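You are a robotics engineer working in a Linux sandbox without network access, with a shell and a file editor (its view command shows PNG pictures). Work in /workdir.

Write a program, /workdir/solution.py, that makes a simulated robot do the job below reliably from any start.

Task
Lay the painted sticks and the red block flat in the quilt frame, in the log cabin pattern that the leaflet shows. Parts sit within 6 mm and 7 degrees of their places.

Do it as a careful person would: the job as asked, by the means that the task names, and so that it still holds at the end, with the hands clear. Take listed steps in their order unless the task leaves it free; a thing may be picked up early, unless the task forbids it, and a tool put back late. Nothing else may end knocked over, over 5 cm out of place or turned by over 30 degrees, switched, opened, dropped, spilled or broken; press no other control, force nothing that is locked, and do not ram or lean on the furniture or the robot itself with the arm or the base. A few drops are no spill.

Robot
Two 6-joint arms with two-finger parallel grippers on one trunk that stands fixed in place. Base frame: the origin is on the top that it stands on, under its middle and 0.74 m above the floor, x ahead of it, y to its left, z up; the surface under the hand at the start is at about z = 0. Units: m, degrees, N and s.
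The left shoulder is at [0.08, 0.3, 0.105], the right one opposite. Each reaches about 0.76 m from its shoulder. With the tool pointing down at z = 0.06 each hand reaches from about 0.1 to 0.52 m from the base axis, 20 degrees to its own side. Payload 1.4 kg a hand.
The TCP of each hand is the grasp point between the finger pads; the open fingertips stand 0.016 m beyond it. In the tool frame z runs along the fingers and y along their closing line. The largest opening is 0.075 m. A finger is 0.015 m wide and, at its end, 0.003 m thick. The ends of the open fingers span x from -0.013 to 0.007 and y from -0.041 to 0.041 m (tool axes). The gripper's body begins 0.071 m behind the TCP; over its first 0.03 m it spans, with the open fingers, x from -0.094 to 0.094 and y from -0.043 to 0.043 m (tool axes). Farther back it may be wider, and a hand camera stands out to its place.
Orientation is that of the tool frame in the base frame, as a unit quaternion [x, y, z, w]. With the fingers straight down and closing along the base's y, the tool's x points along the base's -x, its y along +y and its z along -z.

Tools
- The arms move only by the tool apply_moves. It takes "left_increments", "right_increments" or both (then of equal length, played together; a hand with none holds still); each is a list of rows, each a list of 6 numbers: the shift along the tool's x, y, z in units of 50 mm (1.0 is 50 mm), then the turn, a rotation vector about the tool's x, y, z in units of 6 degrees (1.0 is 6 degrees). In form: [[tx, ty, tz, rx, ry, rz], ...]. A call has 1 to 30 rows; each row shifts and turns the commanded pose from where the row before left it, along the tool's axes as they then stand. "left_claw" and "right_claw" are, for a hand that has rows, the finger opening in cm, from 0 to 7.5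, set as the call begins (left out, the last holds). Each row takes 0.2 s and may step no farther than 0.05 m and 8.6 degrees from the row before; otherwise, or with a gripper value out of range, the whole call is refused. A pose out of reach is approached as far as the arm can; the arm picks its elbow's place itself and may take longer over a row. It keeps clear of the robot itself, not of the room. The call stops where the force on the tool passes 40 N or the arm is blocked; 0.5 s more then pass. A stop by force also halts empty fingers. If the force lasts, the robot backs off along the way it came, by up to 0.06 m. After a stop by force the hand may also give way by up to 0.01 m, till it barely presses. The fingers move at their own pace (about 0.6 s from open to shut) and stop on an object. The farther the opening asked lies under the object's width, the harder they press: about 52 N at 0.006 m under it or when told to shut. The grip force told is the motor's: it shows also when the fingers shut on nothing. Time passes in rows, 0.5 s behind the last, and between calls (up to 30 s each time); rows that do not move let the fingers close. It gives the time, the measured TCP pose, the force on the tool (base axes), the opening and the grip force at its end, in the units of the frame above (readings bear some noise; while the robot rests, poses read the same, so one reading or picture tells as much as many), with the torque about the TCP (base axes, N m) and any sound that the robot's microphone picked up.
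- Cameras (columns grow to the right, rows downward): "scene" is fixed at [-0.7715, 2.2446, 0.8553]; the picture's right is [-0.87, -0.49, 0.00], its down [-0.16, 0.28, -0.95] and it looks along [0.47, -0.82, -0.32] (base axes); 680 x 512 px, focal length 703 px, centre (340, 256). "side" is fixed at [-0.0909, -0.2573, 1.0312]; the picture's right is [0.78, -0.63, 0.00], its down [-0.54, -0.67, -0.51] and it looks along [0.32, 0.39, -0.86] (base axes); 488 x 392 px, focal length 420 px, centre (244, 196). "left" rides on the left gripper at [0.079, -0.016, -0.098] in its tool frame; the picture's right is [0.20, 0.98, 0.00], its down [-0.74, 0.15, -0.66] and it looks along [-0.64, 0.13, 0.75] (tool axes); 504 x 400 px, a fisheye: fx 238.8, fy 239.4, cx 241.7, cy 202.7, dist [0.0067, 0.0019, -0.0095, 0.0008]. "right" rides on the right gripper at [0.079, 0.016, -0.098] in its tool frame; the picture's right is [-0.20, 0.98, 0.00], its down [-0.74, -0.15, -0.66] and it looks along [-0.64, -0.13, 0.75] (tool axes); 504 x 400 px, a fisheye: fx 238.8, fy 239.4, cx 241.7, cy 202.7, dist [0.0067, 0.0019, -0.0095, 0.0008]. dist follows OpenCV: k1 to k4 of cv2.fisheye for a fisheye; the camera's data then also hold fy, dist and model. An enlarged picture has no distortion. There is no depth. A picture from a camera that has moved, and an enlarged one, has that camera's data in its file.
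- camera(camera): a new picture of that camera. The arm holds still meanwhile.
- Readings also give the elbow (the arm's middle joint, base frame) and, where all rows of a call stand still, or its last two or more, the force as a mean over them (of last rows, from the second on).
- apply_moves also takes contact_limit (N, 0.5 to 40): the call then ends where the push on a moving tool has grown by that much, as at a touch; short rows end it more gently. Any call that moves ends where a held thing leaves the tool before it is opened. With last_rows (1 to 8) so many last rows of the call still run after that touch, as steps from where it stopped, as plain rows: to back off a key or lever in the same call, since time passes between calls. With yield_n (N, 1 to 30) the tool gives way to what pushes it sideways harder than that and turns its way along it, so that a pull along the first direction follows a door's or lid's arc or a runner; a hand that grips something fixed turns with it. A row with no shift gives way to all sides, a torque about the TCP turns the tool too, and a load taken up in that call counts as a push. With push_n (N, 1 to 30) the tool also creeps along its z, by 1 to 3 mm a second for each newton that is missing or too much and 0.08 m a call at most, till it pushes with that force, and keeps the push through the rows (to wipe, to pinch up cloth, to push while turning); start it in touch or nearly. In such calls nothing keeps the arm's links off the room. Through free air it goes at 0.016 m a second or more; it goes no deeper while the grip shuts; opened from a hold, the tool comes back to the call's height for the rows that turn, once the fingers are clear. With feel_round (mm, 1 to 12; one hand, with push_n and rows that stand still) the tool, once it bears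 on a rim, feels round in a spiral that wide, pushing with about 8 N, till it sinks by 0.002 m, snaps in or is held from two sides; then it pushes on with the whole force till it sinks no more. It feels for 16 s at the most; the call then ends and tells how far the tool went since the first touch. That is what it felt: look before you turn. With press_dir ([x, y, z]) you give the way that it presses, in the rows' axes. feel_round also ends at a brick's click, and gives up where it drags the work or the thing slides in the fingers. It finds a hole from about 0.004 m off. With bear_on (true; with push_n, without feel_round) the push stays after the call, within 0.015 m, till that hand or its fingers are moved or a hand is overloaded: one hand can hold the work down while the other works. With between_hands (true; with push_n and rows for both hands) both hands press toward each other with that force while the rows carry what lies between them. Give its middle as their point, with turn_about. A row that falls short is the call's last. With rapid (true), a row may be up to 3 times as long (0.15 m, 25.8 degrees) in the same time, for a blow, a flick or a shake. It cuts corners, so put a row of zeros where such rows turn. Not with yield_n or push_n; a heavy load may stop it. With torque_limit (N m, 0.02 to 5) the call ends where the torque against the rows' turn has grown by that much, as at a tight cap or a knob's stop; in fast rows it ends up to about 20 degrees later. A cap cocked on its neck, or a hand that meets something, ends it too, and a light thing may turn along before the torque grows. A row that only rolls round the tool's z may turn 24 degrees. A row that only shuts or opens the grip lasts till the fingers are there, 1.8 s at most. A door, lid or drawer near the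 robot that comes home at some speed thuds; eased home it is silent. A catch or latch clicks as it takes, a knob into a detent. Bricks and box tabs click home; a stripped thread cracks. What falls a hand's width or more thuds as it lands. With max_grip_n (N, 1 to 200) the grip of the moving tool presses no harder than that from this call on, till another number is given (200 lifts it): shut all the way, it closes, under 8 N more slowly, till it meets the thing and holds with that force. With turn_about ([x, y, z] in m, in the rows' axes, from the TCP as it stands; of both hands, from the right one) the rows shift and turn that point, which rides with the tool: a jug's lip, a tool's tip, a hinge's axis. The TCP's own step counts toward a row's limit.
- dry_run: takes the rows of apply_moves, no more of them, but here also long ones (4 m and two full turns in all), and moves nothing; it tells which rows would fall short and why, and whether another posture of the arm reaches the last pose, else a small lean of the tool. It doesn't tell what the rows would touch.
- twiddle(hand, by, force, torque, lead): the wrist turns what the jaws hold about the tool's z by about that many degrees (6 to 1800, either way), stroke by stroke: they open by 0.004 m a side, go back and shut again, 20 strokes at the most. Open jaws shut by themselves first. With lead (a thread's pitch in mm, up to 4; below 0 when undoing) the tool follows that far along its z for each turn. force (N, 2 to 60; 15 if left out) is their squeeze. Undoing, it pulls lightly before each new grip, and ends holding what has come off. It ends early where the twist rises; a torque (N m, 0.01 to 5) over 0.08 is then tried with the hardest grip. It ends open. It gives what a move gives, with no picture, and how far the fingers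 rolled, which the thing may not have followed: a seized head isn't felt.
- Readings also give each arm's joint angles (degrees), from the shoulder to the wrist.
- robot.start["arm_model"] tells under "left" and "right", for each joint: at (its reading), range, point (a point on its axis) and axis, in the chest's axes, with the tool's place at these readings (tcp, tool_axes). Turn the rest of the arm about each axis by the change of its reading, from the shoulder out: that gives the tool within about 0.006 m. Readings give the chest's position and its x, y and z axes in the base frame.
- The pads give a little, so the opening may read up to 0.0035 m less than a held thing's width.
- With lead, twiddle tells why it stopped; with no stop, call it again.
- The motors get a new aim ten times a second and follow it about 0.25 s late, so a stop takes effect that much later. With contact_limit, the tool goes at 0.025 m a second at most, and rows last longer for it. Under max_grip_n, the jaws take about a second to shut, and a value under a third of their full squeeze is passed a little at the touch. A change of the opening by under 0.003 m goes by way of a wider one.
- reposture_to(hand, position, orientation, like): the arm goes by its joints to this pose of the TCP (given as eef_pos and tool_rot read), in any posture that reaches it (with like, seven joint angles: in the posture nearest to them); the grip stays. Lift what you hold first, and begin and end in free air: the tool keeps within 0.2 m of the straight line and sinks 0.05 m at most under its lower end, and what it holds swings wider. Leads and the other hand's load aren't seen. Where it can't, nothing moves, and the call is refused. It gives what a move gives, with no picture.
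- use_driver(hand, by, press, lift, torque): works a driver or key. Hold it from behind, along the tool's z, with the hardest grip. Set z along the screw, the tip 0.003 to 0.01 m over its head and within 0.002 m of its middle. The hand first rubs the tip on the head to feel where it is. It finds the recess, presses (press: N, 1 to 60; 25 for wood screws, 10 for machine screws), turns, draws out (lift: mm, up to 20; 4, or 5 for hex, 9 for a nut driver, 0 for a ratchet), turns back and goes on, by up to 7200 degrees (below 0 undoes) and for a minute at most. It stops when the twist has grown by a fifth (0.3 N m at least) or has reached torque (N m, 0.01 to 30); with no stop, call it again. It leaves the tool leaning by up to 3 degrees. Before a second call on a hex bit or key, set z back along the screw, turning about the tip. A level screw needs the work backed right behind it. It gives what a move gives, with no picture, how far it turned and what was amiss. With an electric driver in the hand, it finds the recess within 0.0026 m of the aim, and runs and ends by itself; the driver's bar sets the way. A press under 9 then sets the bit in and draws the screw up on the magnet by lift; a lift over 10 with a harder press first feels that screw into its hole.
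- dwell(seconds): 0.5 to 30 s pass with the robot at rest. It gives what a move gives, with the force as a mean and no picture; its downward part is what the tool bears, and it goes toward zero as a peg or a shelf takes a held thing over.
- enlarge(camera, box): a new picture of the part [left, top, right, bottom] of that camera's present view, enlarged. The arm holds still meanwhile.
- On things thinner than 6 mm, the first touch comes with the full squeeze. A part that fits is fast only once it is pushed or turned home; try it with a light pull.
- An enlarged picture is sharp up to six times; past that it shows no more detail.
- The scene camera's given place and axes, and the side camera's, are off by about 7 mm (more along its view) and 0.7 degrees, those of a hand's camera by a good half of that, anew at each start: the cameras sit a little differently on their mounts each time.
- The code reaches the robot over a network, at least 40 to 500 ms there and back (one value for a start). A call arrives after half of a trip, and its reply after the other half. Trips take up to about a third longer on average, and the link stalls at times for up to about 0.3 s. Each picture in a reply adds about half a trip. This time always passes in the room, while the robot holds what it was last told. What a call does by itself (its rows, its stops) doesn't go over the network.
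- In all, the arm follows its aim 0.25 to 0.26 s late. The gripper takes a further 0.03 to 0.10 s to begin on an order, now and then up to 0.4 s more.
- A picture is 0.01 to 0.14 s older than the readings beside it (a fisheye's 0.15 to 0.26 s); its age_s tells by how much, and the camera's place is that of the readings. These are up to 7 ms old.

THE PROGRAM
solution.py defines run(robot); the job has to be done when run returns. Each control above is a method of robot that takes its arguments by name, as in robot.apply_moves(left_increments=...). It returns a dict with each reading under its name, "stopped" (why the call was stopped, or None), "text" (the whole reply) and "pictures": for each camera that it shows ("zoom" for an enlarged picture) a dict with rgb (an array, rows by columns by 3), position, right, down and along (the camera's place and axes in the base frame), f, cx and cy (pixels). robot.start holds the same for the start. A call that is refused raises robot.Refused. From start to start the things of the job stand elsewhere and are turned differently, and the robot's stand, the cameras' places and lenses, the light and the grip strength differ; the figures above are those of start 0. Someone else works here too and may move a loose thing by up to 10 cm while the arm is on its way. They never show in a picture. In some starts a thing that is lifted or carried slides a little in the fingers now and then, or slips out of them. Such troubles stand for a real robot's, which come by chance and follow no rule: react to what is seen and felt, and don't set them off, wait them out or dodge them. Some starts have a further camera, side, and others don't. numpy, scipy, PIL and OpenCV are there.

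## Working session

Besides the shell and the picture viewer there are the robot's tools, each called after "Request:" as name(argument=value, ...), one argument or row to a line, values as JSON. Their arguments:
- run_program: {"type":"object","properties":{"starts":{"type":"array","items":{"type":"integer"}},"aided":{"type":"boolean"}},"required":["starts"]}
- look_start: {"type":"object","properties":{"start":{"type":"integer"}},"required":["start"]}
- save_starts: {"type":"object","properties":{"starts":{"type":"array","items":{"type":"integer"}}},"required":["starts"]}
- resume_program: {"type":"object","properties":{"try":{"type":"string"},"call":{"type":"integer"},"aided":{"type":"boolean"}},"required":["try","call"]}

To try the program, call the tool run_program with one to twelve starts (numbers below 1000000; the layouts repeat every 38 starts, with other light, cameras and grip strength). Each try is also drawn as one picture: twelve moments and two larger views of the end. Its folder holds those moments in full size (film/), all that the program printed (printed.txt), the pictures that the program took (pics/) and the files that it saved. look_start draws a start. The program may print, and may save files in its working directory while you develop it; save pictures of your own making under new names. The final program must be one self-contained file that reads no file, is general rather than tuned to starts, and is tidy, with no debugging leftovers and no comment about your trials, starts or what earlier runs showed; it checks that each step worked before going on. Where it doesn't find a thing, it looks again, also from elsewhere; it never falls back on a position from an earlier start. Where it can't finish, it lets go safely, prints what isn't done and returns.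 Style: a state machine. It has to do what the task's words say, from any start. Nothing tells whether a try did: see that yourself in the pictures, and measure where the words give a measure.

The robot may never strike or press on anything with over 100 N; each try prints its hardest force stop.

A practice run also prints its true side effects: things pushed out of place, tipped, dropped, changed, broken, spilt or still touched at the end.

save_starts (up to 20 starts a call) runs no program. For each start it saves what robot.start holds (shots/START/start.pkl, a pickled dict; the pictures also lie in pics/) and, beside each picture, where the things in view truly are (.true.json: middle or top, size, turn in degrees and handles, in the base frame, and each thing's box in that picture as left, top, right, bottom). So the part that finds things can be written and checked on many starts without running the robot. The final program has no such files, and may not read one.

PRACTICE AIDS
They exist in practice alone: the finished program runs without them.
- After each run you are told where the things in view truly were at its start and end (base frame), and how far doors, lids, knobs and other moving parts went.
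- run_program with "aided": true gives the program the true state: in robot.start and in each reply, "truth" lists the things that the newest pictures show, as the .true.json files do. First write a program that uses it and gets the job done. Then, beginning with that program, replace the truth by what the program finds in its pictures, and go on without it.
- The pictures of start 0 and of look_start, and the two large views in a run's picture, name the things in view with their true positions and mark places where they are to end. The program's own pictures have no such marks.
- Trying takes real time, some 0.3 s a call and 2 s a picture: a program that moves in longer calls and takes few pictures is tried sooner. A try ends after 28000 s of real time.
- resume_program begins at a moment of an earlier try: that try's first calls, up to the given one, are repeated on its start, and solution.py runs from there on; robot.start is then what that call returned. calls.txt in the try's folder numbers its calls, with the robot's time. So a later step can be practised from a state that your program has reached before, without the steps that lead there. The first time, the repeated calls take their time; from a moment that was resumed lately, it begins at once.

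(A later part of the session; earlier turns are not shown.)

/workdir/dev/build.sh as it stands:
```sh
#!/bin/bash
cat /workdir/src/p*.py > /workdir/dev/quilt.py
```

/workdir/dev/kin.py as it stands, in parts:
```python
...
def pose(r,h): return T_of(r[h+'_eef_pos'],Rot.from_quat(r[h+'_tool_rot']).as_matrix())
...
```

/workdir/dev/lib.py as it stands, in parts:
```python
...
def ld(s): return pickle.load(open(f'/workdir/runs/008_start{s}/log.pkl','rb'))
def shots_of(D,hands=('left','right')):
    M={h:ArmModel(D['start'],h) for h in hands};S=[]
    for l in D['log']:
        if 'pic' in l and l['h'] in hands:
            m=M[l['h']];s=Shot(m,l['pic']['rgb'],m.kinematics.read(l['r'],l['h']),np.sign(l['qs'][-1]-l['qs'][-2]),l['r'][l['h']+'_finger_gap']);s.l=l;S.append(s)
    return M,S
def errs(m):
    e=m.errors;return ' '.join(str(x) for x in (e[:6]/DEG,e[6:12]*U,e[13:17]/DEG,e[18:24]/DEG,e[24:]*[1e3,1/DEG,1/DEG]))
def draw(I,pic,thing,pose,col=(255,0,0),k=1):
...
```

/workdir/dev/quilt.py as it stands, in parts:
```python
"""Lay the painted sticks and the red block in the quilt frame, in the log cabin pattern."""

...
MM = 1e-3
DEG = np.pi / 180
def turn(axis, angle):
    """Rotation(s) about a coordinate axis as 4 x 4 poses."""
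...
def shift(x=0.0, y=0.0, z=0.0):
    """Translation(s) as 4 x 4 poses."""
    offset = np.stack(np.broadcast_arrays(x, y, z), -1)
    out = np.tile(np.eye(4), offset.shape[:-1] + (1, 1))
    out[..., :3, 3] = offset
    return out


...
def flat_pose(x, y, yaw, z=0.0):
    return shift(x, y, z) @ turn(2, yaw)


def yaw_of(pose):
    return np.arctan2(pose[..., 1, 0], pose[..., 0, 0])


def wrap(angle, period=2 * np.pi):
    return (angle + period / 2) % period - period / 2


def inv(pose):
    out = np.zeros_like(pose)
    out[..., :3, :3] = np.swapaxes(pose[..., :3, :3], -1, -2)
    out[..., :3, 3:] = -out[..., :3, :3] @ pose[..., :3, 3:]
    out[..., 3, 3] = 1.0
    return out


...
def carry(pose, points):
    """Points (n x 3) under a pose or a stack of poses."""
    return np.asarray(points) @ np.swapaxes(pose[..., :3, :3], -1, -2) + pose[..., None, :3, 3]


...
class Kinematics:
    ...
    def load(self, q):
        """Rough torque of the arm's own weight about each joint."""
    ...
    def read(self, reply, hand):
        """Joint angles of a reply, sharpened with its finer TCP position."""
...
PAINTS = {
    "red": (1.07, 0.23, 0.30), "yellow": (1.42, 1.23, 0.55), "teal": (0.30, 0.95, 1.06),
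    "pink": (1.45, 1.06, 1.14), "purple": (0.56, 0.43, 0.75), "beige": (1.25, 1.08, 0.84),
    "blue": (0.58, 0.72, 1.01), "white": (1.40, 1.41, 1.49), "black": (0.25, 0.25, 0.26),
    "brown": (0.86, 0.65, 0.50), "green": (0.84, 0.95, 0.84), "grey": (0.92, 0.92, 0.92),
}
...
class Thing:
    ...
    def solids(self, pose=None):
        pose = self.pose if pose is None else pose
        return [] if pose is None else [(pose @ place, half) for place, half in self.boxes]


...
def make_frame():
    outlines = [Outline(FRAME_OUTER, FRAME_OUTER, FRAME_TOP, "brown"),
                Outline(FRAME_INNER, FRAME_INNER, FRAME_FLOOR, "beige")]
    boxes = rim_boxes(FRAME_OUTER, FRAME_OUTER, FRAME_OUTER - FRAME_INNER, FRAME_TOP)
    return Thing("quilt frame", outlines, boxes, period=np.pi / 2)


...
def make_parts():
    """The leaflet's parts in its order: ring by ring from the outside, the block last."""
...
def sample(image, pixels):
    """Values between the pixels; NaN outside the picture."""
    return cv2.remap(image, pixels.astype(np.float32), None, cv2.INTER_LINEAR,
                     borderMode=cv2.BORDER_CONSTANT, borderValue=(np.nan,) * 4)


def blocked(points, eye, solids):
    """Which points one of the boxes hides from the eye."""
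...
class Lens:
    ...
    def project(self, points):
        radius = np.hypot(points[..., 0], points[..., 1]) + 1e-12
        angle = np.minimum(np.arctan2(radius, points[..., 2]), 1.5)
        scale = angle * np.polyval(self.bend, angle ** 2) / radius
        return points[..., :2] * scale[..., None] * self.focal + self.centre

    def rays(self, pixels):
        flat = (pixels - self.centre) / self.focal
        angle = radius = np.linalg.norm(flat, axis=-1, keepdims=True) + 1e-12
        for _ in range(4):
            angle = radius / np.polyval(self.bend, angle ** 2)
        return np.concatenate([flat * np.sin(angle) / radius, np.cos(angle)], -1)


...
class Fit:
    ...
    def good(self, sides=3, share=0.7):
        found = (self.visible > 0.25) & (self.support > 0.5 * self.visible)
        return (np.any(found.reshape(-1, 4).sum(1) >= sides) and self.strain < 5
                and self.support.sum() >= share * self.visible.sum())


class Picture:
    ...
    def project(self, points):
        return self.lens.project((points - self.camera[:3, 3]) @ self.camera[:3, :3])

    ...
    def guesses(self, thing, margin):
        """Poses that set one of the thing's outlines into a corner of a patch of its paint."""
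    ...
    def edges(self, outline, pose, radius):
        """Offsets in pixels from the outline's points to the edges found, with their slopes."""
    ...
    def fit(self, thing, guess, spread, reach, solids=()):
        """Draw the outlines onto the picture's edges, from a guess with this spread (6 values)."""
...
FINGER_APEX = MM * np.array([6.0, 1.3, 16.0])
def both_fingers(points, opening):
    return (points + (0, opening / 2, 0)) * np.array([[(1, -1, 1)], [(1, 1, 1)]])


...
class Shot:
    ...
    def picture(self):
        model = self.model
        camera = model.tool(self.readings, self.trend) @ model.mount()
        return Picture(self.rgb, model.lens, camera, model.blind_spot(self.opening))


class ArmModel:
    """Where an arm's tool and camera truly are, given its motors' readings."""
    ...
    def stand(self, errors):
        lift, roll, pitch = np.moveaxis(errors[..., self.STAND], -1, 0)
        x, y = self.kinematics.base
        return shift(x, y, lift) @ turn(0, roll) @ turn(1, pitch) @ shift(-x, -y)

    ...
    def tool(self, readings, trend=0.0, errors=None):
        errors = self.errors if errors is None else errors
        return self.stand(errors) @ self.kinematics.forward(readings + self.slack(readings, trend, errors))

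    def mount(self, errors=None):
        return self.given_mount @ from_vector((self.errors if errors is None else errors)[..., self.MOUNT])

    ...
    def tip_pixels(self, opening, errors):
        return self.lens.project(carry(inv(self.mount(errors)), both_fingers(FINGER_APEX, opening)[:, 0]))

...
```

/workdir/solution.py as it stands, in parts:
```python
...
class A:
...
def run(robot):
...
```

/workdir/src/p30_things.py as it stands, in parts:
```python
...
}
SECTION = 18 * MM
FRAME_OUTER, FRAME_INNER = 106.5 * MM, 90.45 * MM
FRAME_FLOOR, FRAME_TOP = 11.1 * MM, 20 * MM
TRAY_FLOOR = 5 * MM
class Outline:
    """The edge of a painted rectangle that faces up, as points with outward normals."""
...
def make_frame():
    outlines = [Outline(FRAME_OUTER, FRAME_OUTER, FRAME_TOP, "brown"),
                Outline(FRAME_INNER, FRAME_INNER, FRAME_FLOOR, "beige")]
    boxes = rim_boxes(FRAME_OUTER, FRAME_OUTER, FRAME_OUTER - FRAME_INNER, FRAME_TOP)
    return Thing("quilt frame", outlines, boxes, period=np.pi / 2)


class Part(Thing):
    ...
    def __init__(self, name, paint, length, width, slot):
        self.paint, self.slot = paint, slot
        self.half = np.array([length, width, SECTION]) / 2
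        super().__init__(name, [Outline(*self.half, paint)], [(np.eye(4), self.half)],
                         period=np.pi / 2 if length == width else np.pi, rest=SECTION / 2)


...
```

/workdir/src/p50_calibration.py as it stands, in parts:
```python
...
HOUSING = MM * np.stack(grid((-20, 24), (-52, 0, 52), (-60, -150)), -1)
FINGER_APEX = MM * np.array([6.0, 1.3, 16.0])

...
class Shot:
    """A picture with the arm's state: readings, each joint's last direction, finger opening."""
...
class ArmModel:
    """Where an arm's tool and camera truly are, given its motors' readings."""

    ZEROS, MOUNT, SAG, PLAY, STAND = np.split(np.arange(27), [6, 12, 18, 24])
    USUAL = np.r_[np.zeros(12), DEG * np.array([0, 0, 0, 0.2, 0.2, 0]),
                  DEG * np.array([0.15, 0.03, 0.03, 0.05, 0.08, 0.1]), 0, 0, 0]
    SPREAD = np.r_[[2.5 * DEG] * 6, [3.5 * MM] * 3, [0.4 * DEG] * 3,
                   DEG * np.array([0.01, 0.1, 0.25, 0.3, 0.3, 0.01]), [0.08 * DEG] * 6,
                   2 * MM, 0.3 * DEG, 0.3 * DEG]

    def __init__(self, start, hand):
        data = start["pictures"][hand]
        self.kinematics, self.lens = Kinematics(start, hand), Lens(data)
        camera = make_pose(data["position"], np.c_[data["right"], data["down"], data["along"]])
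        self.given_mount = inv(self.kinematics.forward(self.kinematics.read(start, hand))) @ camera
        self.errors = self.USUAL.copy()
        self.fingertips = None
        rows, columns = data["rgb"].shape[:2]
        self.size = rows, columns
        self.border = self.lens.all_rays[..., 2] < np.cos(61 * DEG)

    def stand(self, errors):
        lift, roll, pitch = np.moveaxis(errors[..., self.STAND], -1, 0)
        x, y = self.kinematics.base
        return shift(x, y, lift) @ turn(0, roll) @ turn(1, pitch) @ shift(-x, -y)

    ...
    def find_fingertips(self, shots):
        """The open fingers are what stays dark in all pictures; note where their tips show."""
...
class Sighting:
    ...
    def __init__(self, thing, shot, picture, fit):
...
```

```bash
cd /workdir/dev && cat > t13.py <<'E'
from lib import *
import collections,cProfile,pstats
CAL=pickle.load(open('cal.pkl','rb'));R=[]
def main():
  for s in [int(x) for x in sys.argv[1:]]:
    D=ld(s);M,S=shots_of(D);P=make_parts();t0=time.time()
    for h,m in M.items(): m.errors,m.fingertips=CAL[s][h]
    found=collections.defaultdict(list);fp=[]
    for i,x in enumerate(S):
        p=x.picture();T={t['name']:t for t in x.l['truth']}
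        for part in P:
            part.rest=.011
            for sc,g in p.guesses(part,2.5*MM):
                if sc<.15: continue
                f=p.fit(part,g,[.004,.004,.004,.6*DEG,.6*DEG,4*DEG],5)
                if not f.good(4,.8): continue
                t=T.get(part.name);d=np.linalg.norm(f.pose[:3,3]-p.camera[:3,3])
                if t and np.linalg.norm(f.pose[:2,3]-t['centre'][:2])<.04: found[part.name].append((d,*(f.pose[:3,3]-t['centre'])*1e3,sc));R.append((s,part.name,*found[part.name][-1]))
                elif 'black' in part.name: found[part.name].append((d,*f.pose[:3,3]*1e3,sc))
                else: fp.append((i,part.name,f.pose[:3,3].round(3),round(sc,2)))
    print(s,'%.0fs'%(time.time()-t0),{n.name[:1]+n.paint[:3]:len(found[n.name]) for n in P});print('  FP',fp)
    for n in ('long black stick','short black stick'): print('  ',np.array(found[n]).round(1).tolist())
cProfile.run('main()','/tmp/prof');pstats.Stats('/tmp/prof').sort_stats('tottime').print_stats(8)
for c in list(PAINTS)[:8]:
    v=np.array([r[2:] for r in R if c in r[1]]);a=v[v[:,0]<.3];b=v[v[:,0]>=.3]
    print(c,len(a),a[:,3].mean().round(1),a[:,3].std().round(1),len(b),b[:,3].mean().round(1),b[:,3].std().round(1),np.percentile(v[:,4],[5,50]))
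E
python3 t13.py 1 7 22 2>&1 | cut -c1-420 | grep -v '^$'
```

```text
1 20s {'lbla': 3, 'sbla': 1, 'lwhi': 7, 'swhi': 4, 'lblu': 2, 'sblu': 11, 'lbei': 6, 'sbei': 4, 'lpur': 7, 'spur': 7, 'lpin': 12, 'spin': 2, 'ltea': 5, 'stea': 6, 'lyel': 4, 'syel': 10, 'rred': 9}
  FP [(17, 'short pink stick', array([0.28, 0.26, 0.01]), np.float32(0.38)), (22, 'long beige stick', array([0.97, 0.16, 0.01]), np.float32(0.17)), (22, 'short beige stick', array([0.61, 0.07, 0.01]), np.float32(0.23)), (29, 'short teal stick', array([0.47, 0.09, 0.01]), np.float32(0.24))]
   [[0.5, 394.9, -318.6, 11.2, 0.3], [0.5, 392.6, -314.4, 12.6, 0.2], [0.3, 397.8, -316.5, 12.2, 0.5]]
   [[0.2, 275.7, -518.9, 9.5, 0.4]]
7 19s {'lbla': 4, 'sbla': 4, 'lwhi': 8, 'swhi': 5, 'lblu': 2, 'sblu': 3, 'lbei': 4, 'sbei': 8, 'lpur': 5, 'spur': 1, 'lpin': 11, 'spin': 2, 'ltea': 7, 'stea': 4, 'lyel': 3, 'syel': 3, 'rred': 5}
  FP [(15, 'short white stick', array([ 0.48, -0.04,  0.01]), np.float32(0.41)), (17, 'long beige stick', array([0.28, 0.13, 0.01]), np.float32(0.32)), (21, 'long white stick', array([0.28, 0.3 , 0.01]), np.float32(0.51)), (28, 'short blue stick', array([ 0.4 , -0.47,  0.01]), np.float32(0.32)), (30, 'short beige stick', array([ 0.71, -0.07,  0.01]), np.float32(0.26))]
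   [[0.6, 398.7, -416.9, 11.2, 0.2], [0.6, 19.3, 499.8, 7.1, 0.4], [0.4, 145.2, -140.4, 12.9, 0.5], [0.2, 388.3, -414.0, 14.3, 0.6]]
   [[0.6, 146.9, -114.3, 13.4, 0.2], [0.3, 139.9, -132.4, 9.9, 0.3], [0.3, 137.2, -125.4, 8.3, 0.5], [0.2, 139.6, -126.8, 7.4, 0.6]]
22 21s {'lbla': 9, 'sbla': 5, 'lwhi': 2, 'swhi': 4, 'lblu': 6, 'sblu': 10, 'lbei': 2, 'sbei': 14, 'lpur': 3, 'spur': 2, 'lpin': 9, 'spin': 11, 'ltea': 12, 'stea': 9, 'lyel': 7, 'syel': 8, 'rred': 1}
  FP [(7, 'long white stick', array([0.29, 0.64, 0.01]), np.float32(0.63)), (13, 'long beige stick', array([0.66, 0.06, 0.01]), np.float32(0.18)), (13, 'long beige stick', array([0.66, 0.06, 0.01]), np.float32(0.2)), (17, 'long blue stick', array([0.11, 0.06, 0.01]), np.float32(0.39)), (30, 'long pink stick', array([0.21, 0.49, 0.01]), np.float32(0.36)), (31, 'short beige stick', array([0.68, 0.39, 0.03]), np.float32
   [[0.2, 285.7, 34.5, 16.1, 0.2], [0.2, 285.7, 34.6, 16.2, 0.2], [0.4, 393.9, -68.2, 11.1, 0.3], [0.5, 282.7, 34.1, 13.0, 0.3], [0.4, 386.8, -61.1, 9.8, 0.4], [0.3, 387.2, -64.0, 11.4, 0.6], [0.3, 285.6, 32.6, 14.5, 0.2], [0.4, 400.3, -59.5, 10.3, 0.4], [0.4, 395.3, -62.0, 10.5, 0.5]]
   [[0.2, 296.9, 32.6, 11.9, 0.3], [0.5, 291.7, 35.1, 12.4, 0.4], [0.4, 293.6, 32.7, 13.6, 0.4], [0.3, 294.6, 33.6, 12.3, 0.2], [0.4, 294.8, 33.7, 13.3, 0.3]]
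Mon Dec 21 16:18:32 2026    /tmp/prof
         5530166 function calls (5530121 primitive calls) in 61.000 seconds
   Ordered by: internal time
   List reduced from 295 to 8 due to restriction <8>
   ncalls  tottime  percall  cumtime  percall filename:lineno(function)
   113981   14.881    0.000   14.881    0.000 {method 'reduce' of 'numpy.ufunc' objects}
    33730    7.814    0.000    9.939    0.000 /workdir/dev/quilt.py:312(project)
     6582    3.954    0.001   11.506    0.002 /workdir/dev/quilt.py:365(blobs)
    27209    3.475    0.000    3.686    0.000 /workdir/dev/quilt.py:77(carry)
    17302    2.818    0.000    2.818    0.000 {remap}
     1345    2.276    0.002   19.060    0.014 /workdir/dev/quilt.py:433(fit)
     6725    2.217    0.000    9.771    0.001 /workdir/dev/quilt.py:403(edges)
    33442    1.924    0.000   11.844    0.000 /workdir/dev/quilt.py:362(project)
red 2 -3.5 0.3 13 1.0 2.7 [0.2  0.33]
yellow 5 -4.6 1.5 30 -0.6 2.5 [0.26 0.54]
teal 10 -4.4 1.8 33 -2.4 2.3 [0.32 0.58]
pink 17 -3.7 0.7 30 -2.2 1.1 [0.38 0.64]
purple 6 -2.1 1.2 19 -1.3 1.6 [0.23 0.44]
beige 9 -4.4 0.8 29 -2.4 1.8 [0.49 0.69]
blue 9 -2.6 1.0 25 -1.4 1.6 [0.3  0.56]
white 5 -2.2 0.4 25 -1.8 0.8 [0.28 0.52]
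```

```bash
cd /workdir/dev && cat > t14.py <<'E'
# collect edge-level observations with truth
from lib import *
CAL=pickle.load(open('cal.pkl','rb'));OB=[]
for s in CAL:
    D=ld(s);M,S=shots_of(D);P=make_parts()+[make_frame()]
    for h,m in M.items(): m.errors,m.fingertips=CAL[s][h]
    for i,x in enumerate(S):
        h=x.l['h']
        if h=='right' and s not in (1,7,14,22,28,2): continue
        p=x.picture();T={t['name']:t for t in x.l['truth']}
        for part in P:
            t=T.get(part.name)
            if not t or t['tilt'] or np.linalg.norm(p.camera[:3,3]-t['centre'])>.42: continue
            fr=part.name=='quilt frame';part.rest=0 if fr else t['centre'][2]
            gs=[g for sc,g in p.guesses(part,(6 if fr else 2.5)*MM) if sc>.1 and np.linalg.norm(g[:2,3]-t['centre'][:2])<.03]
            if not gs: continue
            TP=flat_pose(*t['centre'][:2],t['yaw']*DEG,part.rest);g=gs[0]@turn(2,np.round(wrap(yaw_of(TP)-yaw_of(gs[0]))/part.period)*part.period)
            f=p.fit(part,g,[.01,.01,.006,.8*DEG,.8*DEG,4*DEG],12 if fr else 5)
            if not f.good(3 if fr else 4,.8): continue
            E=[]
            for k,o in enumerate(part.outlines):
                off,sl,vis=p.edges(o,f.pose,2);Pw=carry(f.pose,o.points)
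                ok=vis&(np.abs(off)<.9)&~blocked(carry(f.pose@shift(z=MM),o.points-1.5*MM*o.normals),p.camera[:3,3],part.solids(f.pose))
                u=p.project(Pw);al=p.project(Pw+1e-4*np.cross(o.normals,[0,0,1])@f.pose[:3,:3].T)-u;n=al[:,::-1]*[1,-1];n/=np.linalg.norm(n,axis=1)[:,None]
                n*=np.sign(((p.project(Pw+1e-4*o.normals@f.pose[:3,:3].T)-u)*n).sum(1))[:,None]
                for sd in range(4):
                    j=np.where(ok&(o.sides==sd))[0]
                    if len(j)<4: continue
                    for jj in np.array_split(j,2 if len(j)<16 else 3):
                        m_=jj[len(jj)//2];E.append((o.points[m_],o.normals[m_],u[m_]+np.median(off[jj])*n[m_],n[m_],(2+k) if fr else (1 if sd%2==0 else 0),len(jj)))
            OB.append(dict(s=s,h=h,i=i,q=x.readings,tr=x.trend,name=part.name,key=(part.name,tuple(t['centre'])),T=TP,E=[np.array(c) for c in zip(*E)]))
    print(s,len(OB),end='; ')
pickle.dump(OB,open('obs.pkl','wb'))
E
time python3 t14.py
cat > t15.py <<'E'
from lib import *
import copy
OB=pickle.load(open('obs.pkl','rb'));CAL=pickle.load(open('cal.pkl','rb'))
NAMES='in_long in_end in_rim in_floor dz_part dz_rim dz_floor px_long px_end px_rim px_floor apx apy apz l1 l2 l3 sh_r sh_z tcpx tcpz by bx'.split()
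GS=np.array([1]*7+[.5]*4+[3]*3+[3]*9)*1.0
free=sys.argv[1]
if 'k' not in free: GS[14:]=1e-3
ST=sorted({o['s'] for o in OB});NG=len(NAMES);H=np.diag(1/GS**2);g=np.zeros(NG);W={}
LS=np.array([.01,.01,2,2]) if 'f' in free else np.full(4,1e-6)
for s in ST:
    st=ld(s)['start'];w=W[s]=dict(M={h:ArmModel(st,h) for h in ('left','right')},O=[o for o in OB if o['s']==s])
    w['keys']=sorted({o['key'] for o in w['O']});w['lm']=np.zeros((len(w['keys']),3));w['x']={h:np.r_[CAL[s][h][0],0,0,0,0] for h in w['M']}
    for h,m in w['M'].items(): m.k0=copy.deepcopy(m.kinematics);m.f0=m.lens.focal.copy();m.c0=m.lens.centre.copy()
SP=np.r_[ArmModel.SPREAD,LS];US=np.r_[ArmModel.USUAL,0,0,0,0]
if 'g' in free: SP[12:18]*=2
def res(w,h,x,G,lm):
    m=w['M'][h];k=m.kinematics;k.links=m.k0.links+G[14:17]*MM;k.shoulder=np.array(m.k0.shoulder)+G[17:19]*MM;k.tcp=m.k0.tcp+np.array([G[19],0,G[20]])*MM;k.base=m.k0.base+np.array([G[22],G[21]*np.sign(m.k0.base[1])])*MM
    m.lens.focal=m.f0*(1+x[27]+np.array([0,x[28]*.2]));m.lens.centre=m.c0+x[29:31]
    O=[o for o in w['O'] if o['h']==h]
    if not O: return np.zeros(0),np.zeros(0,int)
    if h not in w:
        w[h]=dict(q=np.array([o['q'] for o in O]),tr=np.array([o['tr'] for o in O]),T=np.array([o['T'] for o in O]),li=np.array([w['keys'].index(o['key']) for o in O]),
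                  oi=np.concatenate([np.full(len(o['E'][0]),i) for i,o in enumerate(O)]),E=[np.concatenate([o['E'][j] for o in O]) for j in range(6)])
    c=w[h];cam=m.tool(c['q'],c['tr'],x[:27])@m.mount(x[:27]);X=inv(cam)@c['T']@flat_pose(*lm[c['li']].T);P,N,u,n,ty,cnt=c['E']
    P=P-N*G[ty][:,None]*MM+np.array([0,0,1.])*G[4+np.maximum(ty-1,0)][:,None]*MM
    r=((m.lens.project(carry(X[c['oi']],P[:,None])[:,0])-u)*n).sum(1)+G[7+ty]
    op,tips=CAL[w['O'][0]['s']][h][1];t=m.lens.project(carry(inv(m.mount(x[:27])),both_fingers(FINGER_APEX+G[11:14]*MM,op)[:,0]))-tips
    return np.r_[r,t.ravel()],np.r_[c['li'][c['oi']],-1,-1,-1,-1]
G=np.zeros(NG)
for it in range(6):
    H=np.diag(1/GS**2);g=G/GS**2;back={};RR=[]
    for s,w in W.items():
        nl=len(w['keys']);n=NG+62+3*nl;A=np.zeros((n,n));b=np.zeros(n)
        pl=np.tile([1/.0005**2,1/.0005**2,1/(.35*DEG)**2],nl);A[NG+62:,NG+62:]+=np.diag(pl);b[NG+62:]+=pl*w['lm'].ravel()
        for a,h in enumerate(w['M']):
            x=w['x'][h];sl=slice(NG+31*a,NG+31*a+31);A[sl,sl]+=np.diag(1/SP**2);b[sl]+=(x-US)/SP**2
            r,li=res(w,h,x,G,w['lm'])
            if not len(r): continue
            J=np.zeros((len(r),n))
            for j in range(NG): J[:,j]=(res(w,h,x,G+1e-2*np.eye(NG)[j],w['lm'])[0]-r)/1e-2
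            for j in range(31): J[:,NG+31*a+j]=(res(w,h,x+1e-5*np.eye(31)[j],G,w['lm'])[0]-r)/1e-5
            for j in range(3): d=(res(w,h,x,G,w['lm']+1e-5*np.eye(3)[j])[0]-r)/1e-5;J[np.arange(len(r))[:-4],NG+62+3*li[:-4]+j]=d[:-4]
            sc=[8,3,1.5,1,.8,.8][it];wt=1/(1+(r/sc)**2)/sc**2;A+=J.T@(J*wt[:,None]);b+=J.T@(wt*r);RR.append(r[:-4])
        K=np.linalg.solve(A[NG:,NG:],np.c_[A[NG:,:NG],b[NG:]]);H+=A[:NG,:NG]-A[:NG,NG:]@K[:,:NG];g+=b[:NG]-A[:NG,NG:]@K[:,NG];back[s]=K
    dG=-np.linalg.solve(H,g);G+=dG
    for s,w in W.items():
        d=-back[s][:,NG]-back[s][:,:NG]@dG;w['lm']+=d[62:].reshape(-1,3)
        for a,h in enumerate(w['M']): w['x'][h]=w['x'][h]+d[31*a:31*a+31]
r=np.abs(np.concatenate(RR));print(free,'median %.3f p90 %.3f'%(np.median(r),np.percentile(r,90)))
print({n:'%.2f(%.2f)'%(v,e) for n,v,e in zip(NAMES,G,np.sqrt(np.diag(np.linalg.inv(H)))) if e>.002})
X=np.array([w['x'][h] for w in W.values() for h in w['M'] if h in w])*np.r_[[1/DEG]*6,U,[1/DEG]*12,1e3,1/DEG,1/DEG,100,100,1,1]
print('mean',X.mean(0));print('std ',X.std(0))
pickle.dump({s:{h:(w['x'][h][:27],CAL[s][h][1]) for h in w['M']} for s,w in W.items()},open('cal_true.pkl','wb'))
E
time (python3 t15.py - ; python3 t15.py k; python3 t15.py kfg)
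```

```text
1 90; 7 154; 14 213; 22 295; 2 364; 11 411; 28 484; 0 522; 12 559; 18 609; 33 640; 37 679; - median 0.399 p90 2.385
{'in_long': '0.59(0.10)', 'in_end': '0.60(0.12)', 'in_rim': '0.07(0.14)', 'in_floor': '0.42(0.14)', 'dz_part': '0.41(0.44)', 'dz_rim': '1.28(0.44)', 'dz_floor': '2.17(0.45)', 'px_long': '0.13(0.06)', 'px_end': '0.18(0.08)', 'px_rim': '0.04(0.12)', 'px_floor': '-0.07(0.13)', 'apx': '-2.11(0.67)', 'apy': '1.59(0.37)', 'apz': '-1.37(1.05)'}
mean [ 0.67  0.59 -0.6   0.06  0.73  0.14  0.44  2.67 -2.26 -0.07 -0.06 -0.08  0.    0.01  0.1   0.31  0.3   0.    0.17  0.04  0.03 -0.    0.06  0.12 -0.86  0.18 -0.39 -0.   -0.
  0.    0.  ]
std  [0.7  1.49 1.86 1.82 1.62 1.8  1.88 2.14 2.87 0.3  0.21 0.2  0.   0.08 0.15 0.24 0.3  0.   0.1  0.06 0.07 0.04 0.1  0.1  1.23 0.38 0.29 0.   0.   0.   0.  ]
k median 0.401 p90 2.228
{'in_long': '0.59(0.09)', 'in_end': '0.76(0.12)', 'in_rim': '0.20(0.14)', 'in_floor': '0.57(0.14)', 'dz_part': '-0.48(0.57)', 'dz_rim': '0.14(0.57)', 'dz_floor': '1.09(0.57)', 'px_long': '0.13(0.06)', 'px_end': '0.28(0.08)', 'px_rim': '0.24(0.12)', 'px_floor': '0.10(0.14)', 'apx': '-2.36(0.98)', 'apy': '1.79(0.37)', 'apz': '1.87(1.25)', 'l1': '0.58(0.30)', 'l2': '0.44(0.31)', 'l3': '0.04(0.78)', 'sh_r': '-2.89(0.51)', 'sh_z': '-4.23(1.02)', 'tcpx': '-0.37(0.76)', 'tcpz': '-4.59(0.87)', 'by': '1.19(0.10)', 'bx': '3.59(0.12)'}
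mean [ 0.62  0.53 -0.37  0.09  0.73  0.07  0.24  0.91 -0.07 -0.02 -0.02 -0.05  0.    0.01  0.06  0.15  0.23  0.    0.15  0.04  0.04  0.01  0.07  0.12 -0.17  0.16 -0.37  0.   -0.
 -0.    0.  ]
std  [0.65 1.52 2.2  1.92 1.63 1.94 1.91 2.33 2.47 0.34 0.21 0.21 0.   0.08 0.21 0.28 0.27 0.   0.1  0.06 0.05 0.04 0.09 0.11 1.41 0.33 0.29 0.   0.   0.   0.  ]
kfg median 0.380 p90 2.234
{'in_long': '0.60(0.09)', 'in_end': '0.71(0.12)', 'in_rim': '0.07(0.15)', 'in_floor': '0.42(0.15)', 'dz_part': '-0.50(0.57)', 'dz_rim': '0.23(0.57)', 'dz_floor': '1.12(0.58)', 'px_long': '0.14(0.06)', 'px_end': '0.25(0.08)', 'px_rim': '0.14(0.13)', 'px_floor': '0.00(0.14)', 'apx': '-2.68(0.97)', 'apy': '1.75(0.39)', 'apz': '2.06(1.28)', 'l1': '0.62(0.31)', 'l2': '0.59(0.33)', 'l3': '-0.27(0.94)', 'sh_r': '-2.73(0.53)', 'sh_z': '-4.69(1.12)', 'tcpx': '0.04(0.74)', 'tcpz': '-4.63(0.92)', 'by': '1.27(0.11)', 'bx': '3.60(0.12)'}
mean [ 0.62  0.4  -0.56  0.19  0.73  0.09  0.18  1.12  0.01 -0.06 -0.03 -0.04  0.    0.02  0.09  0.1   0.32  0.    0.15  0.03  0.04  0.01  0.07  0.12 -0.19  0.15 -0.38  0.17 -0.2
 -0.03  0.25]
std  [0.67 1.57 2.34 1.87 1.63 1.99 1.94 2.13 2.3  0.28 0.14 0.17 0.   0.09 0.28 0.37 0.72 0.   0.1  0.06 0.06 0.04 0.09 0.11 1.17 0.32 0.27 0.55 0.79 1.08 1.26]
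real	2m2.023s
user	1m59.884s
sys	0m2.237s

real	0m54.664s
user	1m26.797s
sys	0m1.627s
```

```bash
cd /workdir/dev && cat > t16.py <<'E'
# which extra per-arm terms explain the residuals?
from lib import *
import os
OB=pickle.load(open('obs.pkl','rb'));CAL=pickle.load(open('cal_true.pkl','rb'))
INS=np.array([.6,.7,.1,.4])*MM;DZ=np.array([0,0,.6,1.3])*MM;PX=np.array([.13,.2,.1,0])
GR={'base':(0,2,3*MM),'len':(2,8,1.5*MM),'twist':(8,16,.3*DEG),'sin':(16,28,.5*DEG),'lens':(28,31,1),'scale':(31,37,.01)}
def fk(k,q,e):
    q=q+e[...,16:22]*np.sin(q)+e[...,22:28]*np.cos(q)+e[...,31:37]*q;q=np.moveaxis(q,-1,0);e=np.moveaxis(e,-1,0)
    T=shift(k.base[0]+e[0],k.base[1]+e[1])@turn(2,q[0])@shift(k.shoulder[0]+e[2],e[7],k.shoulder[1])@turn(0,e[8])@turn(1,q[1])@shift(z=k.links[0]+e[3])@turn(0,e[9])@turn(2,e[10])@turn(1,q[2])
    T=T@shift(z=k.links[1]+e[4])@turn(0,e[11])@turn(2,e[12])@turn(1,q[3])@shift(z=k.links[2]+e[5])@turn(2,e[13])@turn(0,q[4])@shift(e[6])@turn(1,e[14])@turn(2,q[5])@shift(*k.tcp)
    return T
def run(s,h,groups,truth,ret=False):
    m=ArmModel(STS[s],h);O=[o for o in OB if o['s']==s and o['h']==h];keys=sorted({o['key'] for o in O});nl=len(keys)
    q=np.array([o['q'] for o in O]);tr=np.array([o['tr'] for o in O]);T=np.array([o['T'] for o in O]);li=np.array([keys.index(o['key']) for o in O]);oi=np.concatenate([np.full(len(o['E'][0]),i) for i,o in enumerate(O)])
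    P,N,u,n,ty,cnt=[np.concatenate([o['E'][j] for o in O]) for j in range(6)];P=P-N*INS[ty][:,None]+np.array([0,0,1.])*DZ[ty][:,None];ld_=m.kinematics.load(q)
    sp=np.full(37,1e-9)
    for g in groups: sp[GR[g][0]:GR[g][1]]=GR[g][2]
    if 'lens' in groups: sp[28:31]=.01,2,2
    SP=np.r_[m.SPREAD,sp,np.tile([.0005,.0005,.35*DEG] if truth else [.02,.02,.1],nl)];US=np.r_[m.USUAL,np.zeros(37+3*nl)];x=np.r_[CAL[s][h][0],np.zeros(37+3*nl)]
    def res(x):
        a=x[:,None,:27];e=x[:,None,27:64];lm=x[:,64:].reshape(len(x),-1,3)[:,li]
        cam=m.stand(a)@fk(m.kinematics,q+a[...,:6]+a[...,12:18]*ld_-a[...,18:24]*tr,e)@m.mount(a)
        X=(inv(cam)@T@flat_pose(*np.moveaxis(lm,-1,0)))[:,oi];p=m.lens.project(np.einsum('pnij,nj->pni',X[...,:3,:3],P)+X[...,:3,3])
        p=p+(p-m.lens.centre)*e[...,28:29]+e[...,29:31]
        return ((p-u)*n).sum(-1)+PX[ty]
    for sc in (4,2,1,.7,.7):
        r=res(x+1e-6*np.eye(len(x)+1,len(x),-1));J=(r[1:]-r[0]).T/1e-6*SP;r=r[0];w=1/(1+(r/sc)**2)/sc**2
        x=x-SP*np.linalg.solve(J.T@(J*w[:,None])+np.eye(len(x)),J.T@(w*r)+(x-US)/SP)
    return (np.abs(res(x[None])[0]),x)
A=[(1,'left'),(1,'right'),(7,'left'),(7,'right'),(22,'left'),(28,'left'),(14,'left'),(2,'left')];STS={s:ld(s)['start'] for s,_ in A}
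for truth in (1,0):
  for groups in ([],['base'],['base','len'],['base','twist'],['base','sin'],['base','scale'],['base','lens'],list(GR)):
    R=[run(s,h,groups,truth) for s,h in A];r=np.concatenate([x[0] for x in R])
    print(truth,groups,'%.3f %.3f'%(np.median(r),np.percentile(r,90)),np.array([np.median(x[0]) for x in R]))
    if groups==['base'] and truth: print(np.array([x[1][27:29] for x in R]).T*1e3)
E
time python3 t16.py
```

```text
1 [] 0.364 2.394 [0.46 0.25 0.67 0.34 0.47 0.55 0.22 0.3 ]
1 ['base'] 0.220 0.714 [0.23 0.17 0.25 0.3  0.19 0.2  0.24 0.23]
[[ 7.16 -3.07 18.43  2.18  9.62 11.67 -1.88 -3.81]
 [-1.97  3.97  3.74 -2.9   3.44  2.93  1.1   1.27]]
1 ['base', 'len'] 0.203 0.671 [0.23 0.15 0.23 0.31 0.17 0.17 0.22 0.24]
1 ['base', 'twist'] 0.200 0.641 [0.24 0.14 0.23 0.3  0.17 0.19 0.22 0.22]
1 ['base', 'sin'] 0.200 0.639 [0.22 0.17 0.21 0.28 0.17 0.18 0.19 0.21]
1 ['base', 'scale'] 0.212 0.680 [0.23 0.17 0.23 0.31 0.18 0.17 0.23 0.23]
1 ['base', 'lens'] 0.215 0.695 [0.22 0.17 0.24 0.29 0.18 0.2  0.22 0.23]
1 ['base', 'len', 'twist', 'sin', 'lens', 'scale'] 0.163 0.520 [0.18 0.13 0.2  0.22 0.14 0.15 0.16 0.17]
0 [] 0.199 0.636 [0.23 0.15 0.21 0.27 0.19 0.18 0.2  0.21]
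0 ['base'] 0.199 0.637 [0.23 0.16 0.21 0.27 0.19 0.18 0.2  0.21]
0 ['base', 'len'] 0.180 0.626 [0.21 0.15 0.19 0.26 0.17 0.16 0.18 0.19]
0 ['base', 'twist'] 0.180 0.592 [0.23 0.13 0.17 0.26 0.16 0.17 0.17 0.19]
0 ['base', 'sin'] 0.180 0.555 [0.2  0.16 0.17 0.28 0.16 0.15 0.17 0.19]
0 ['base', 'scale'] 0.184 0.601 [0.22 0.15 0.18 0.32 0.17 0.15 0.18 0.19]
0 ['base', 'lens'] 0.194 0.625 [0.23 0.15 0.21 0.27 0.17 0.18 0.18 0.21]
0 ['base', 'len', 'twist', 'sin', 'lens', 'scale'] 0.148 0.465 [0.16 0.12 0.17 0.22 0.13 0.13 0.14 0.15]
real	0m45.160s
user	1m24.788s
sys	0m2.062s
```

```bash
cd /workdir && python3 - <<'E'
s=open('src/p50_calibration.py').read()
s=s.replace("np.split(np.arange(27), [6, 12, 18, 24])","np.split(np.arange(29), [6, 12, 18, 24])")
s=s.replace("0.08, 0.1]), 0, 0, 0]","0.08, 0.1]), np.zeros(5)]")
s=s.replace("2 * MM, 0.3 * DEG, 0.3 * DEG]","[2.5 * MM] * 3, [0.5 * DEG] * 2]")
s=s.replace('''        lift, roll, pitch = np.moveaxis(errors[..., self.STAND], -1, 0)
        x, y = self.kinematics.base
        return shift(x, y, lift) @''','''        ahead, left, lift, roll, pitch = np.moveaxis(errors[..., self.STAND], -1, 0)
        x, y = self.kinematics.base
        return shift(x + ahead, y + left, lift) @''')
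open('src/p50_calibration.py','w').write(s)
s=open('dev/t15.py').read()
s=s.replace("np.r_[CAL[s][h][0],0,0,0,0]","np.r_[CAL[s][h][0][:24],0,0,CAL[s][h][0][24:],0,0,0,0]").replace('x[:27]','x[:29]').replace('x[27]','x[29]').replace('x[28]','x[30]').replace('x[29:31]','x[31:33]').replace('31*a+31','33*a+33').replace('31*a','33*a').replace('range(31)','range(33)').replace('eye(31)','eye(33)').replace('62','66').replace("[:27],CAL","[:29],CAL").replace("12,1e3,1/DEG","12,1e3,1e3,1e3,1/DEG")
s=s.replace("if 'g' in free","SP[24:26]=.012;SP[26]=.005;GS[21:]=1e-3\nif 'g' in free").replace("cal_true","cal_true2")
s+="\nif free=='-':\n    for s,w in W.items(): print(s,*[w['x'][h][24:29]*[1e3,1e3,1e3,1/DEG,1/DEG] for h in w['M'] if h in w])\n"
open('dev/t15.py','w').write(s)
s=open('dev/lib.py').read().replace("[1e3,1/DEG,1/DEG]","[1e3,1e3,1e3,1/DEG,1/DEG]");open('dev/lib.py','w').write(s)
E
dev/build.sh; cd dev; python3 t15.py kg; python3 t15.py -
```

```text
kg median 0.231 p90 0.748
{'in_long': '0.58(0.08)', 'in_end': '0.66(0.10)', 'in_rim': '0.01(0.13)', 'in_floor': '0.36(0.13)', 'dz_part': '-0.70(0.57)', 'dz_rim': '0.16(0.57)', 'dz_floor': '1.00(0.58)', 'px_long': '0.11(0.06)', 'px_end': '0.17(0.07)', 'px_rim': '-0.02(0.11)', 'px_floor': '-0.12(0.13)', 'apx': '-1.80(0.92)', 'apy': '1.52(0.33)', 'apz': '1.51(1.17)', 'l1': '0.40(0.28)', 'l2': '0.36(0.29)', 'l3': '-0.71(0.89)', 'sh_r': '-0.09(0.48)', 'sh_z': '-4.19(1.41)', 'tcpx': '-0.68(0.75)', 'tcpz': '-1.75(0.91)'}
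mean [ 0.3  -0.1   0.18  0.38  0.78 -0.12  0.26  0.59 -0.15 -0.01 -0.04 -0.03  0.    0.05  0.02  0.26  0.47  0.    0.14  0.04  0.03  0.03  0.06  0.13  3.83  1.07 -0.64  0.09 -0.77
  0.   -0.    0.    0.  ]
std  [0.54 0.53 1.52 1.81 1.67 2.08 2.46 1.61 3.38 0.29 0.18 0.15 0.   0.04 0.25 0.23 0.59 0.   0.08 0.04 0.03 0.04 0.07 0.1  7.36 2.61 2.47 0.22 0.24 0.   0.   0.   0.  ]
- median 0.236 p90 0.759
{'in_long': '0.57(0.08)', 'in_end': '0.66(0.10)', 'in_rim': '-0.00(0.12)', 'in_floor': '0.35(0.13)', 'dz_part': '-0.15(0.53)', 'dz_rim': '0.71(0.53)', 'dz_floor': '1.57(0.53)', 'px_long': '0.11(0.06)', 'px_end': '0.17(0.07)', 'px_rim': '-0.03(0.11)', 'px_floor': '-0.14(0.13)', 'apx': '-2.60(0.62)', 'apy': '1.57(0.34)', 'apz': '-0.14(0.97)'}
mean [ 0.3   0.02  0.13  0.34  0.77 -0.12  0.22  2.26 -1.11 -0.02 -0.04 -0.03  0.    0.04  0.03  0.29  0.33  0.    0.14  0.04  0.03  0.03  0.06  0.13  3.83  1.05 -2.97  0.09 -0.76
  0.   -0.    0.    0.  ]
std  [0.53 0.46 1.16 1.8  1.68 2.07 2.4  1.48 3.29 0.29 0.18 0.15 0.   0.04 0.19 0.17 0.26 0.   0.08 0.04 0.03 0.04 0.07 0.1  7.34 2.59 2.3  0.22 0.24 0.   0.   0.   0.  ]
0 [-1.97  3.38 -2.2   0.23 -1.44]
1 [ 7.42 -1.94 -3.36  0.08 -1.02] [-3.06  3.77 -3.5  -0.25 -0.57]
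2 [-3.99  1.4  -3.33  0.14 -1.  ] [-5.86 -2.08  1.98 -0.23 -0.78]
7 [20.05  4.03 -5.99  0.27 -0.71] [ 2.49 -2.91  0.93  0.18 -0.59]
11 [11.34  1.01 -2.48  0.3  -0.61]
12 [-2.92  5.59 -5.49  0.38 -0.79]
14 [-2.03  1.08 -0.57  0.15 -0.75] [ 9.23 -3.87 -3.9  -0.16 -0.62]
18 [ 5.22 -0.4  -4.74  0.17 -0.6 ]
22 [ 9.69  3.49 -5.57 -0.06 -0.32] [-3.79 -1.56 -0.27  0.05 -0.78]
28 [11.89  2.95 -5.34  0.38 -0.69] [ 9.84  1.91 -5.67 -0.38 -0.55]
33 [ 9.51  1.41 -2.19  0.34 -0.95]
37 [-4.07  1.7  -1.69  0.07 -0.94]
```

```bash
cd /workdir && python3 - <<'E'
s=open('src/p50_calibration.py').read()
a=s.index("    USUAL =");b=s.index("    def __init__(self, start, hand)")
s=s[:a]+'''    USUAL = np.r_[np.zeros(12), DEG * np.array([0, 0.04, 0.03, 0.28, 0.33, 0]),
                  DEG * np.array([0.14, 0.04, 0.03, 0.03, 0.06, 0.13]), 0, 0, -3 * MM, 0, -0.75 * DEG]
    SPREAD = np.r_[DEG * np.array([0.8, 0.8, 1.5, 2.2, 2.2, 2.2]), [3 * MM] * 3, [0.3 * DEG] * 3,
                   DEG * np.array([0.01, 0.05, 0.2, 0.2, 0.3, 0.01]), [0.07 * DEG] * 6,
                   MM * np.array([6, 3, 2.5]), [0.3 * DEG] * 2]

'''+s[b:]
open('src/p50_calibration.py','w').write(s)
s=open('src/p30_things.py').read()
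s=s.replace('Outline(FRAME_INNER, FRAME_INNER, FRAME_FLOOR, "beige")','Outline(*[FRAME_INNER - 0.3 * MM] * 2, FRAME_FLOOR + 1 * MM, "beige")')
s=s.replace('[Outline(*self.half, paint)]','[Outline(*(self.half - BEVEL), paint)]').replace("SECTION = 18 * MM\n","SECTION = 18 * MM\nBEVEL = MM * np.array([0.75, 0.65, 0.6])\n")
open('src/p30_things.py','w').write(s)
E
dev/build.sh; cd dev; python3 - <<'E'
from lib import *
R=[]
for s in range(38):
    st=pickle.load(open(f'../shots/{s}/start.pkl','rb'))
    for h in ('left','right'):
        m=ArmModel(st,h);x=Shot(m,st['pictures'][h]['rgb'],0,0,st[h+'_finger_gap']);m.find_fingertips([x])
        G=m.given_mount.copy();G[:3,3]=[.079,-.016 if h=='left' else .016,-.098]
        d=m.lens.rays(m.fingertips[1])@G[:3,:3].T;P=G[:3,3]+d*((.016-G[2,3])/d[:,2:])
        R.append([h=='left',P[:,0].mean()*1e3,P[:,1].mean()*1e3,(P[1,1]-P[0,1]-x.opening)*500,(P[1,0]-P[0,0])*1e3,*m.given_mount[:3,3]*1e3])
R=np.array(R)
for k in (1,0): v=R[R[:,0]==k];print(np.median(v,0),v.mean(0),v.std(0))
E
```

```text
[  1.     9.85  -0.26   2.14  -0.02  78.71 -16.33 -97.69] [  1.    10.07  -0.7    3.33   2.6   78.58 -16.3  -97.62] [ 0.    5.1   4.04  4.49 11.81  0.6   0.31  0.72]
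[  0.     8.2    0.58   2.74   0.85  78.66  16.08 -98.  ] [  0.     9.84   0.78   2.62   5.6   78.62  16.23 -98.  ] [0.   5.53 3.27 2.51 8.43 0.75 0.75 0.16]
```

```bash
cd /workdir/dev; python3 - <<'E'
from lib import *
CAL=pickle.load(open('cal_true2.pkl','rb'))
for s in (1,7,14,22,28,2):
    D=ld(s);M,S=shots_of(D)
    for h,m in M.items():
        m.errors=CAL[s][h][0];m.find_fingertips([x for x in S if x.model is m and x.opening>.07]);op,tips=m.fingertips
        sh=[x for x in S if x.model is m and x.opening<.01];g=np.percentile([x.rgb.mean(2)/np.median(x.rgb) for x in sh],70,axis=0).astype(np.float32)
        c=m.tip_pixels(0,m.errors).mean(0);off=np.stack(np.meshgrid(*[np.arange(-14,14,.25)]*2),-1);p=sample(g,c+off);dark=p<(p.min()+np.median(p[:20]))/2
        top=np.where(dark.any(0),dark.argmax(0),999);cols=np.where(top<top.min()+14)[0];mid=int(cols.mean());T=[]
        for part in (slice(0,mid),slice(mid,None)):
            f=off[:,part][dark[:,part]];T.append(c+f[f[:,1]<f[:,1].min()+1].mean(0))
        G=m.mount();d=m.lens.rays(np.r_[tips,T])@G[:3,:3].T;P=(G[:3,3]+d*((.016-G[2,3])/d[:,2:]))*1e3
        a,b=P[1,1]-P[0,1],P[3,1]-P[2,1];k=(op-sh[-1].opening)*1e3/(a-b)
        print(s,h,'gaps',op,sh[-1].opening,'sep %.1f %.1f'%(a,b),'scale %.3f'%k,'apex y %.2f'%((b*k-sh[-1].opening*1e3)/2),'x',P[:,0],'ymid',P[:2,1].mean().round(2),P[2:,1].mean().round(2))
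E
```

```text
1 left gaps 0.0746 0.0024 sep 79.7 5.6 scale 0.973 apex y 1.50 x [3.33 3.34 3.31 3.36] ymid 0.12 0.17
1 right gaps 0.0747 0.0026 sep 80.8 6.4 scale 0.970 apex y 1.81 x [3.06 3.11 3.13 3.03] ymid -0.16 -0.24
7 left gaps 0.0748 0.0019 sep 79.6 5.5 scale 0.984 apex y 1.74 x [4.35 4.18 4.38 4.37] ymid 0.06 0.14
7 right gaps 0.0752 0.0033 sep 83.0 7.0 scale 0.947 apex y 1.68 x [3.13 3.07 3.07 2.89] ymid -0.28 -0.44
14 left gaps 0.0751 0.0025 sep 80.8 6.0 scale 0.970 apex y 1.64 x [3.01 3.19 3.04 3.18] ymid -0.17 -0.17
14 right gaps 0.075 0.0025 sep 79.4 5.9 scale 0.986 apex y 1.67 x [7.44 3.92 3.77 3.77] ymid 0.64 0.28
22 left gaps 0.0747 0.0014 sep 80.6 4.8 scale 0.968 apex y 1.62 x [3.07 3.49 3.15 3.2 ] ymid -0.26 -0.14
22 right gaps 0.0748 0.0015 sep 94.4 4.9 scale 0.819 apex y 1.26 x [4.36 2.79 4.35 4.26] ymid 7.38 -0.81
28 left gaps 0.0753 0.002 sep 80.4 5.6 scale 0.980 apex y 1.74 x [3.49 3.42 3.42 3.49] ymid -0.06 0.1
28 right gaps 0.0751 0.0025 sep 81.5 6.0 scale 0.961 apex y 1.63 x [3.24 4.4  4.01 3.85] ymid 0.1 0.15
2 left gaps 0.0749 0.0009 sep 84.3 4.6 scale 0.929 apex y 1.70 x [ 0.21 -0.34  0.13  0.03] ymid 1.65 1.54
2 right gaps 0.0746 0.0028 sep 80.3 6.3 scale 0.971 apex y 1.65 x [3.49 3.35 3.35 3.1 ] ymid 0.05 -0.17
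```

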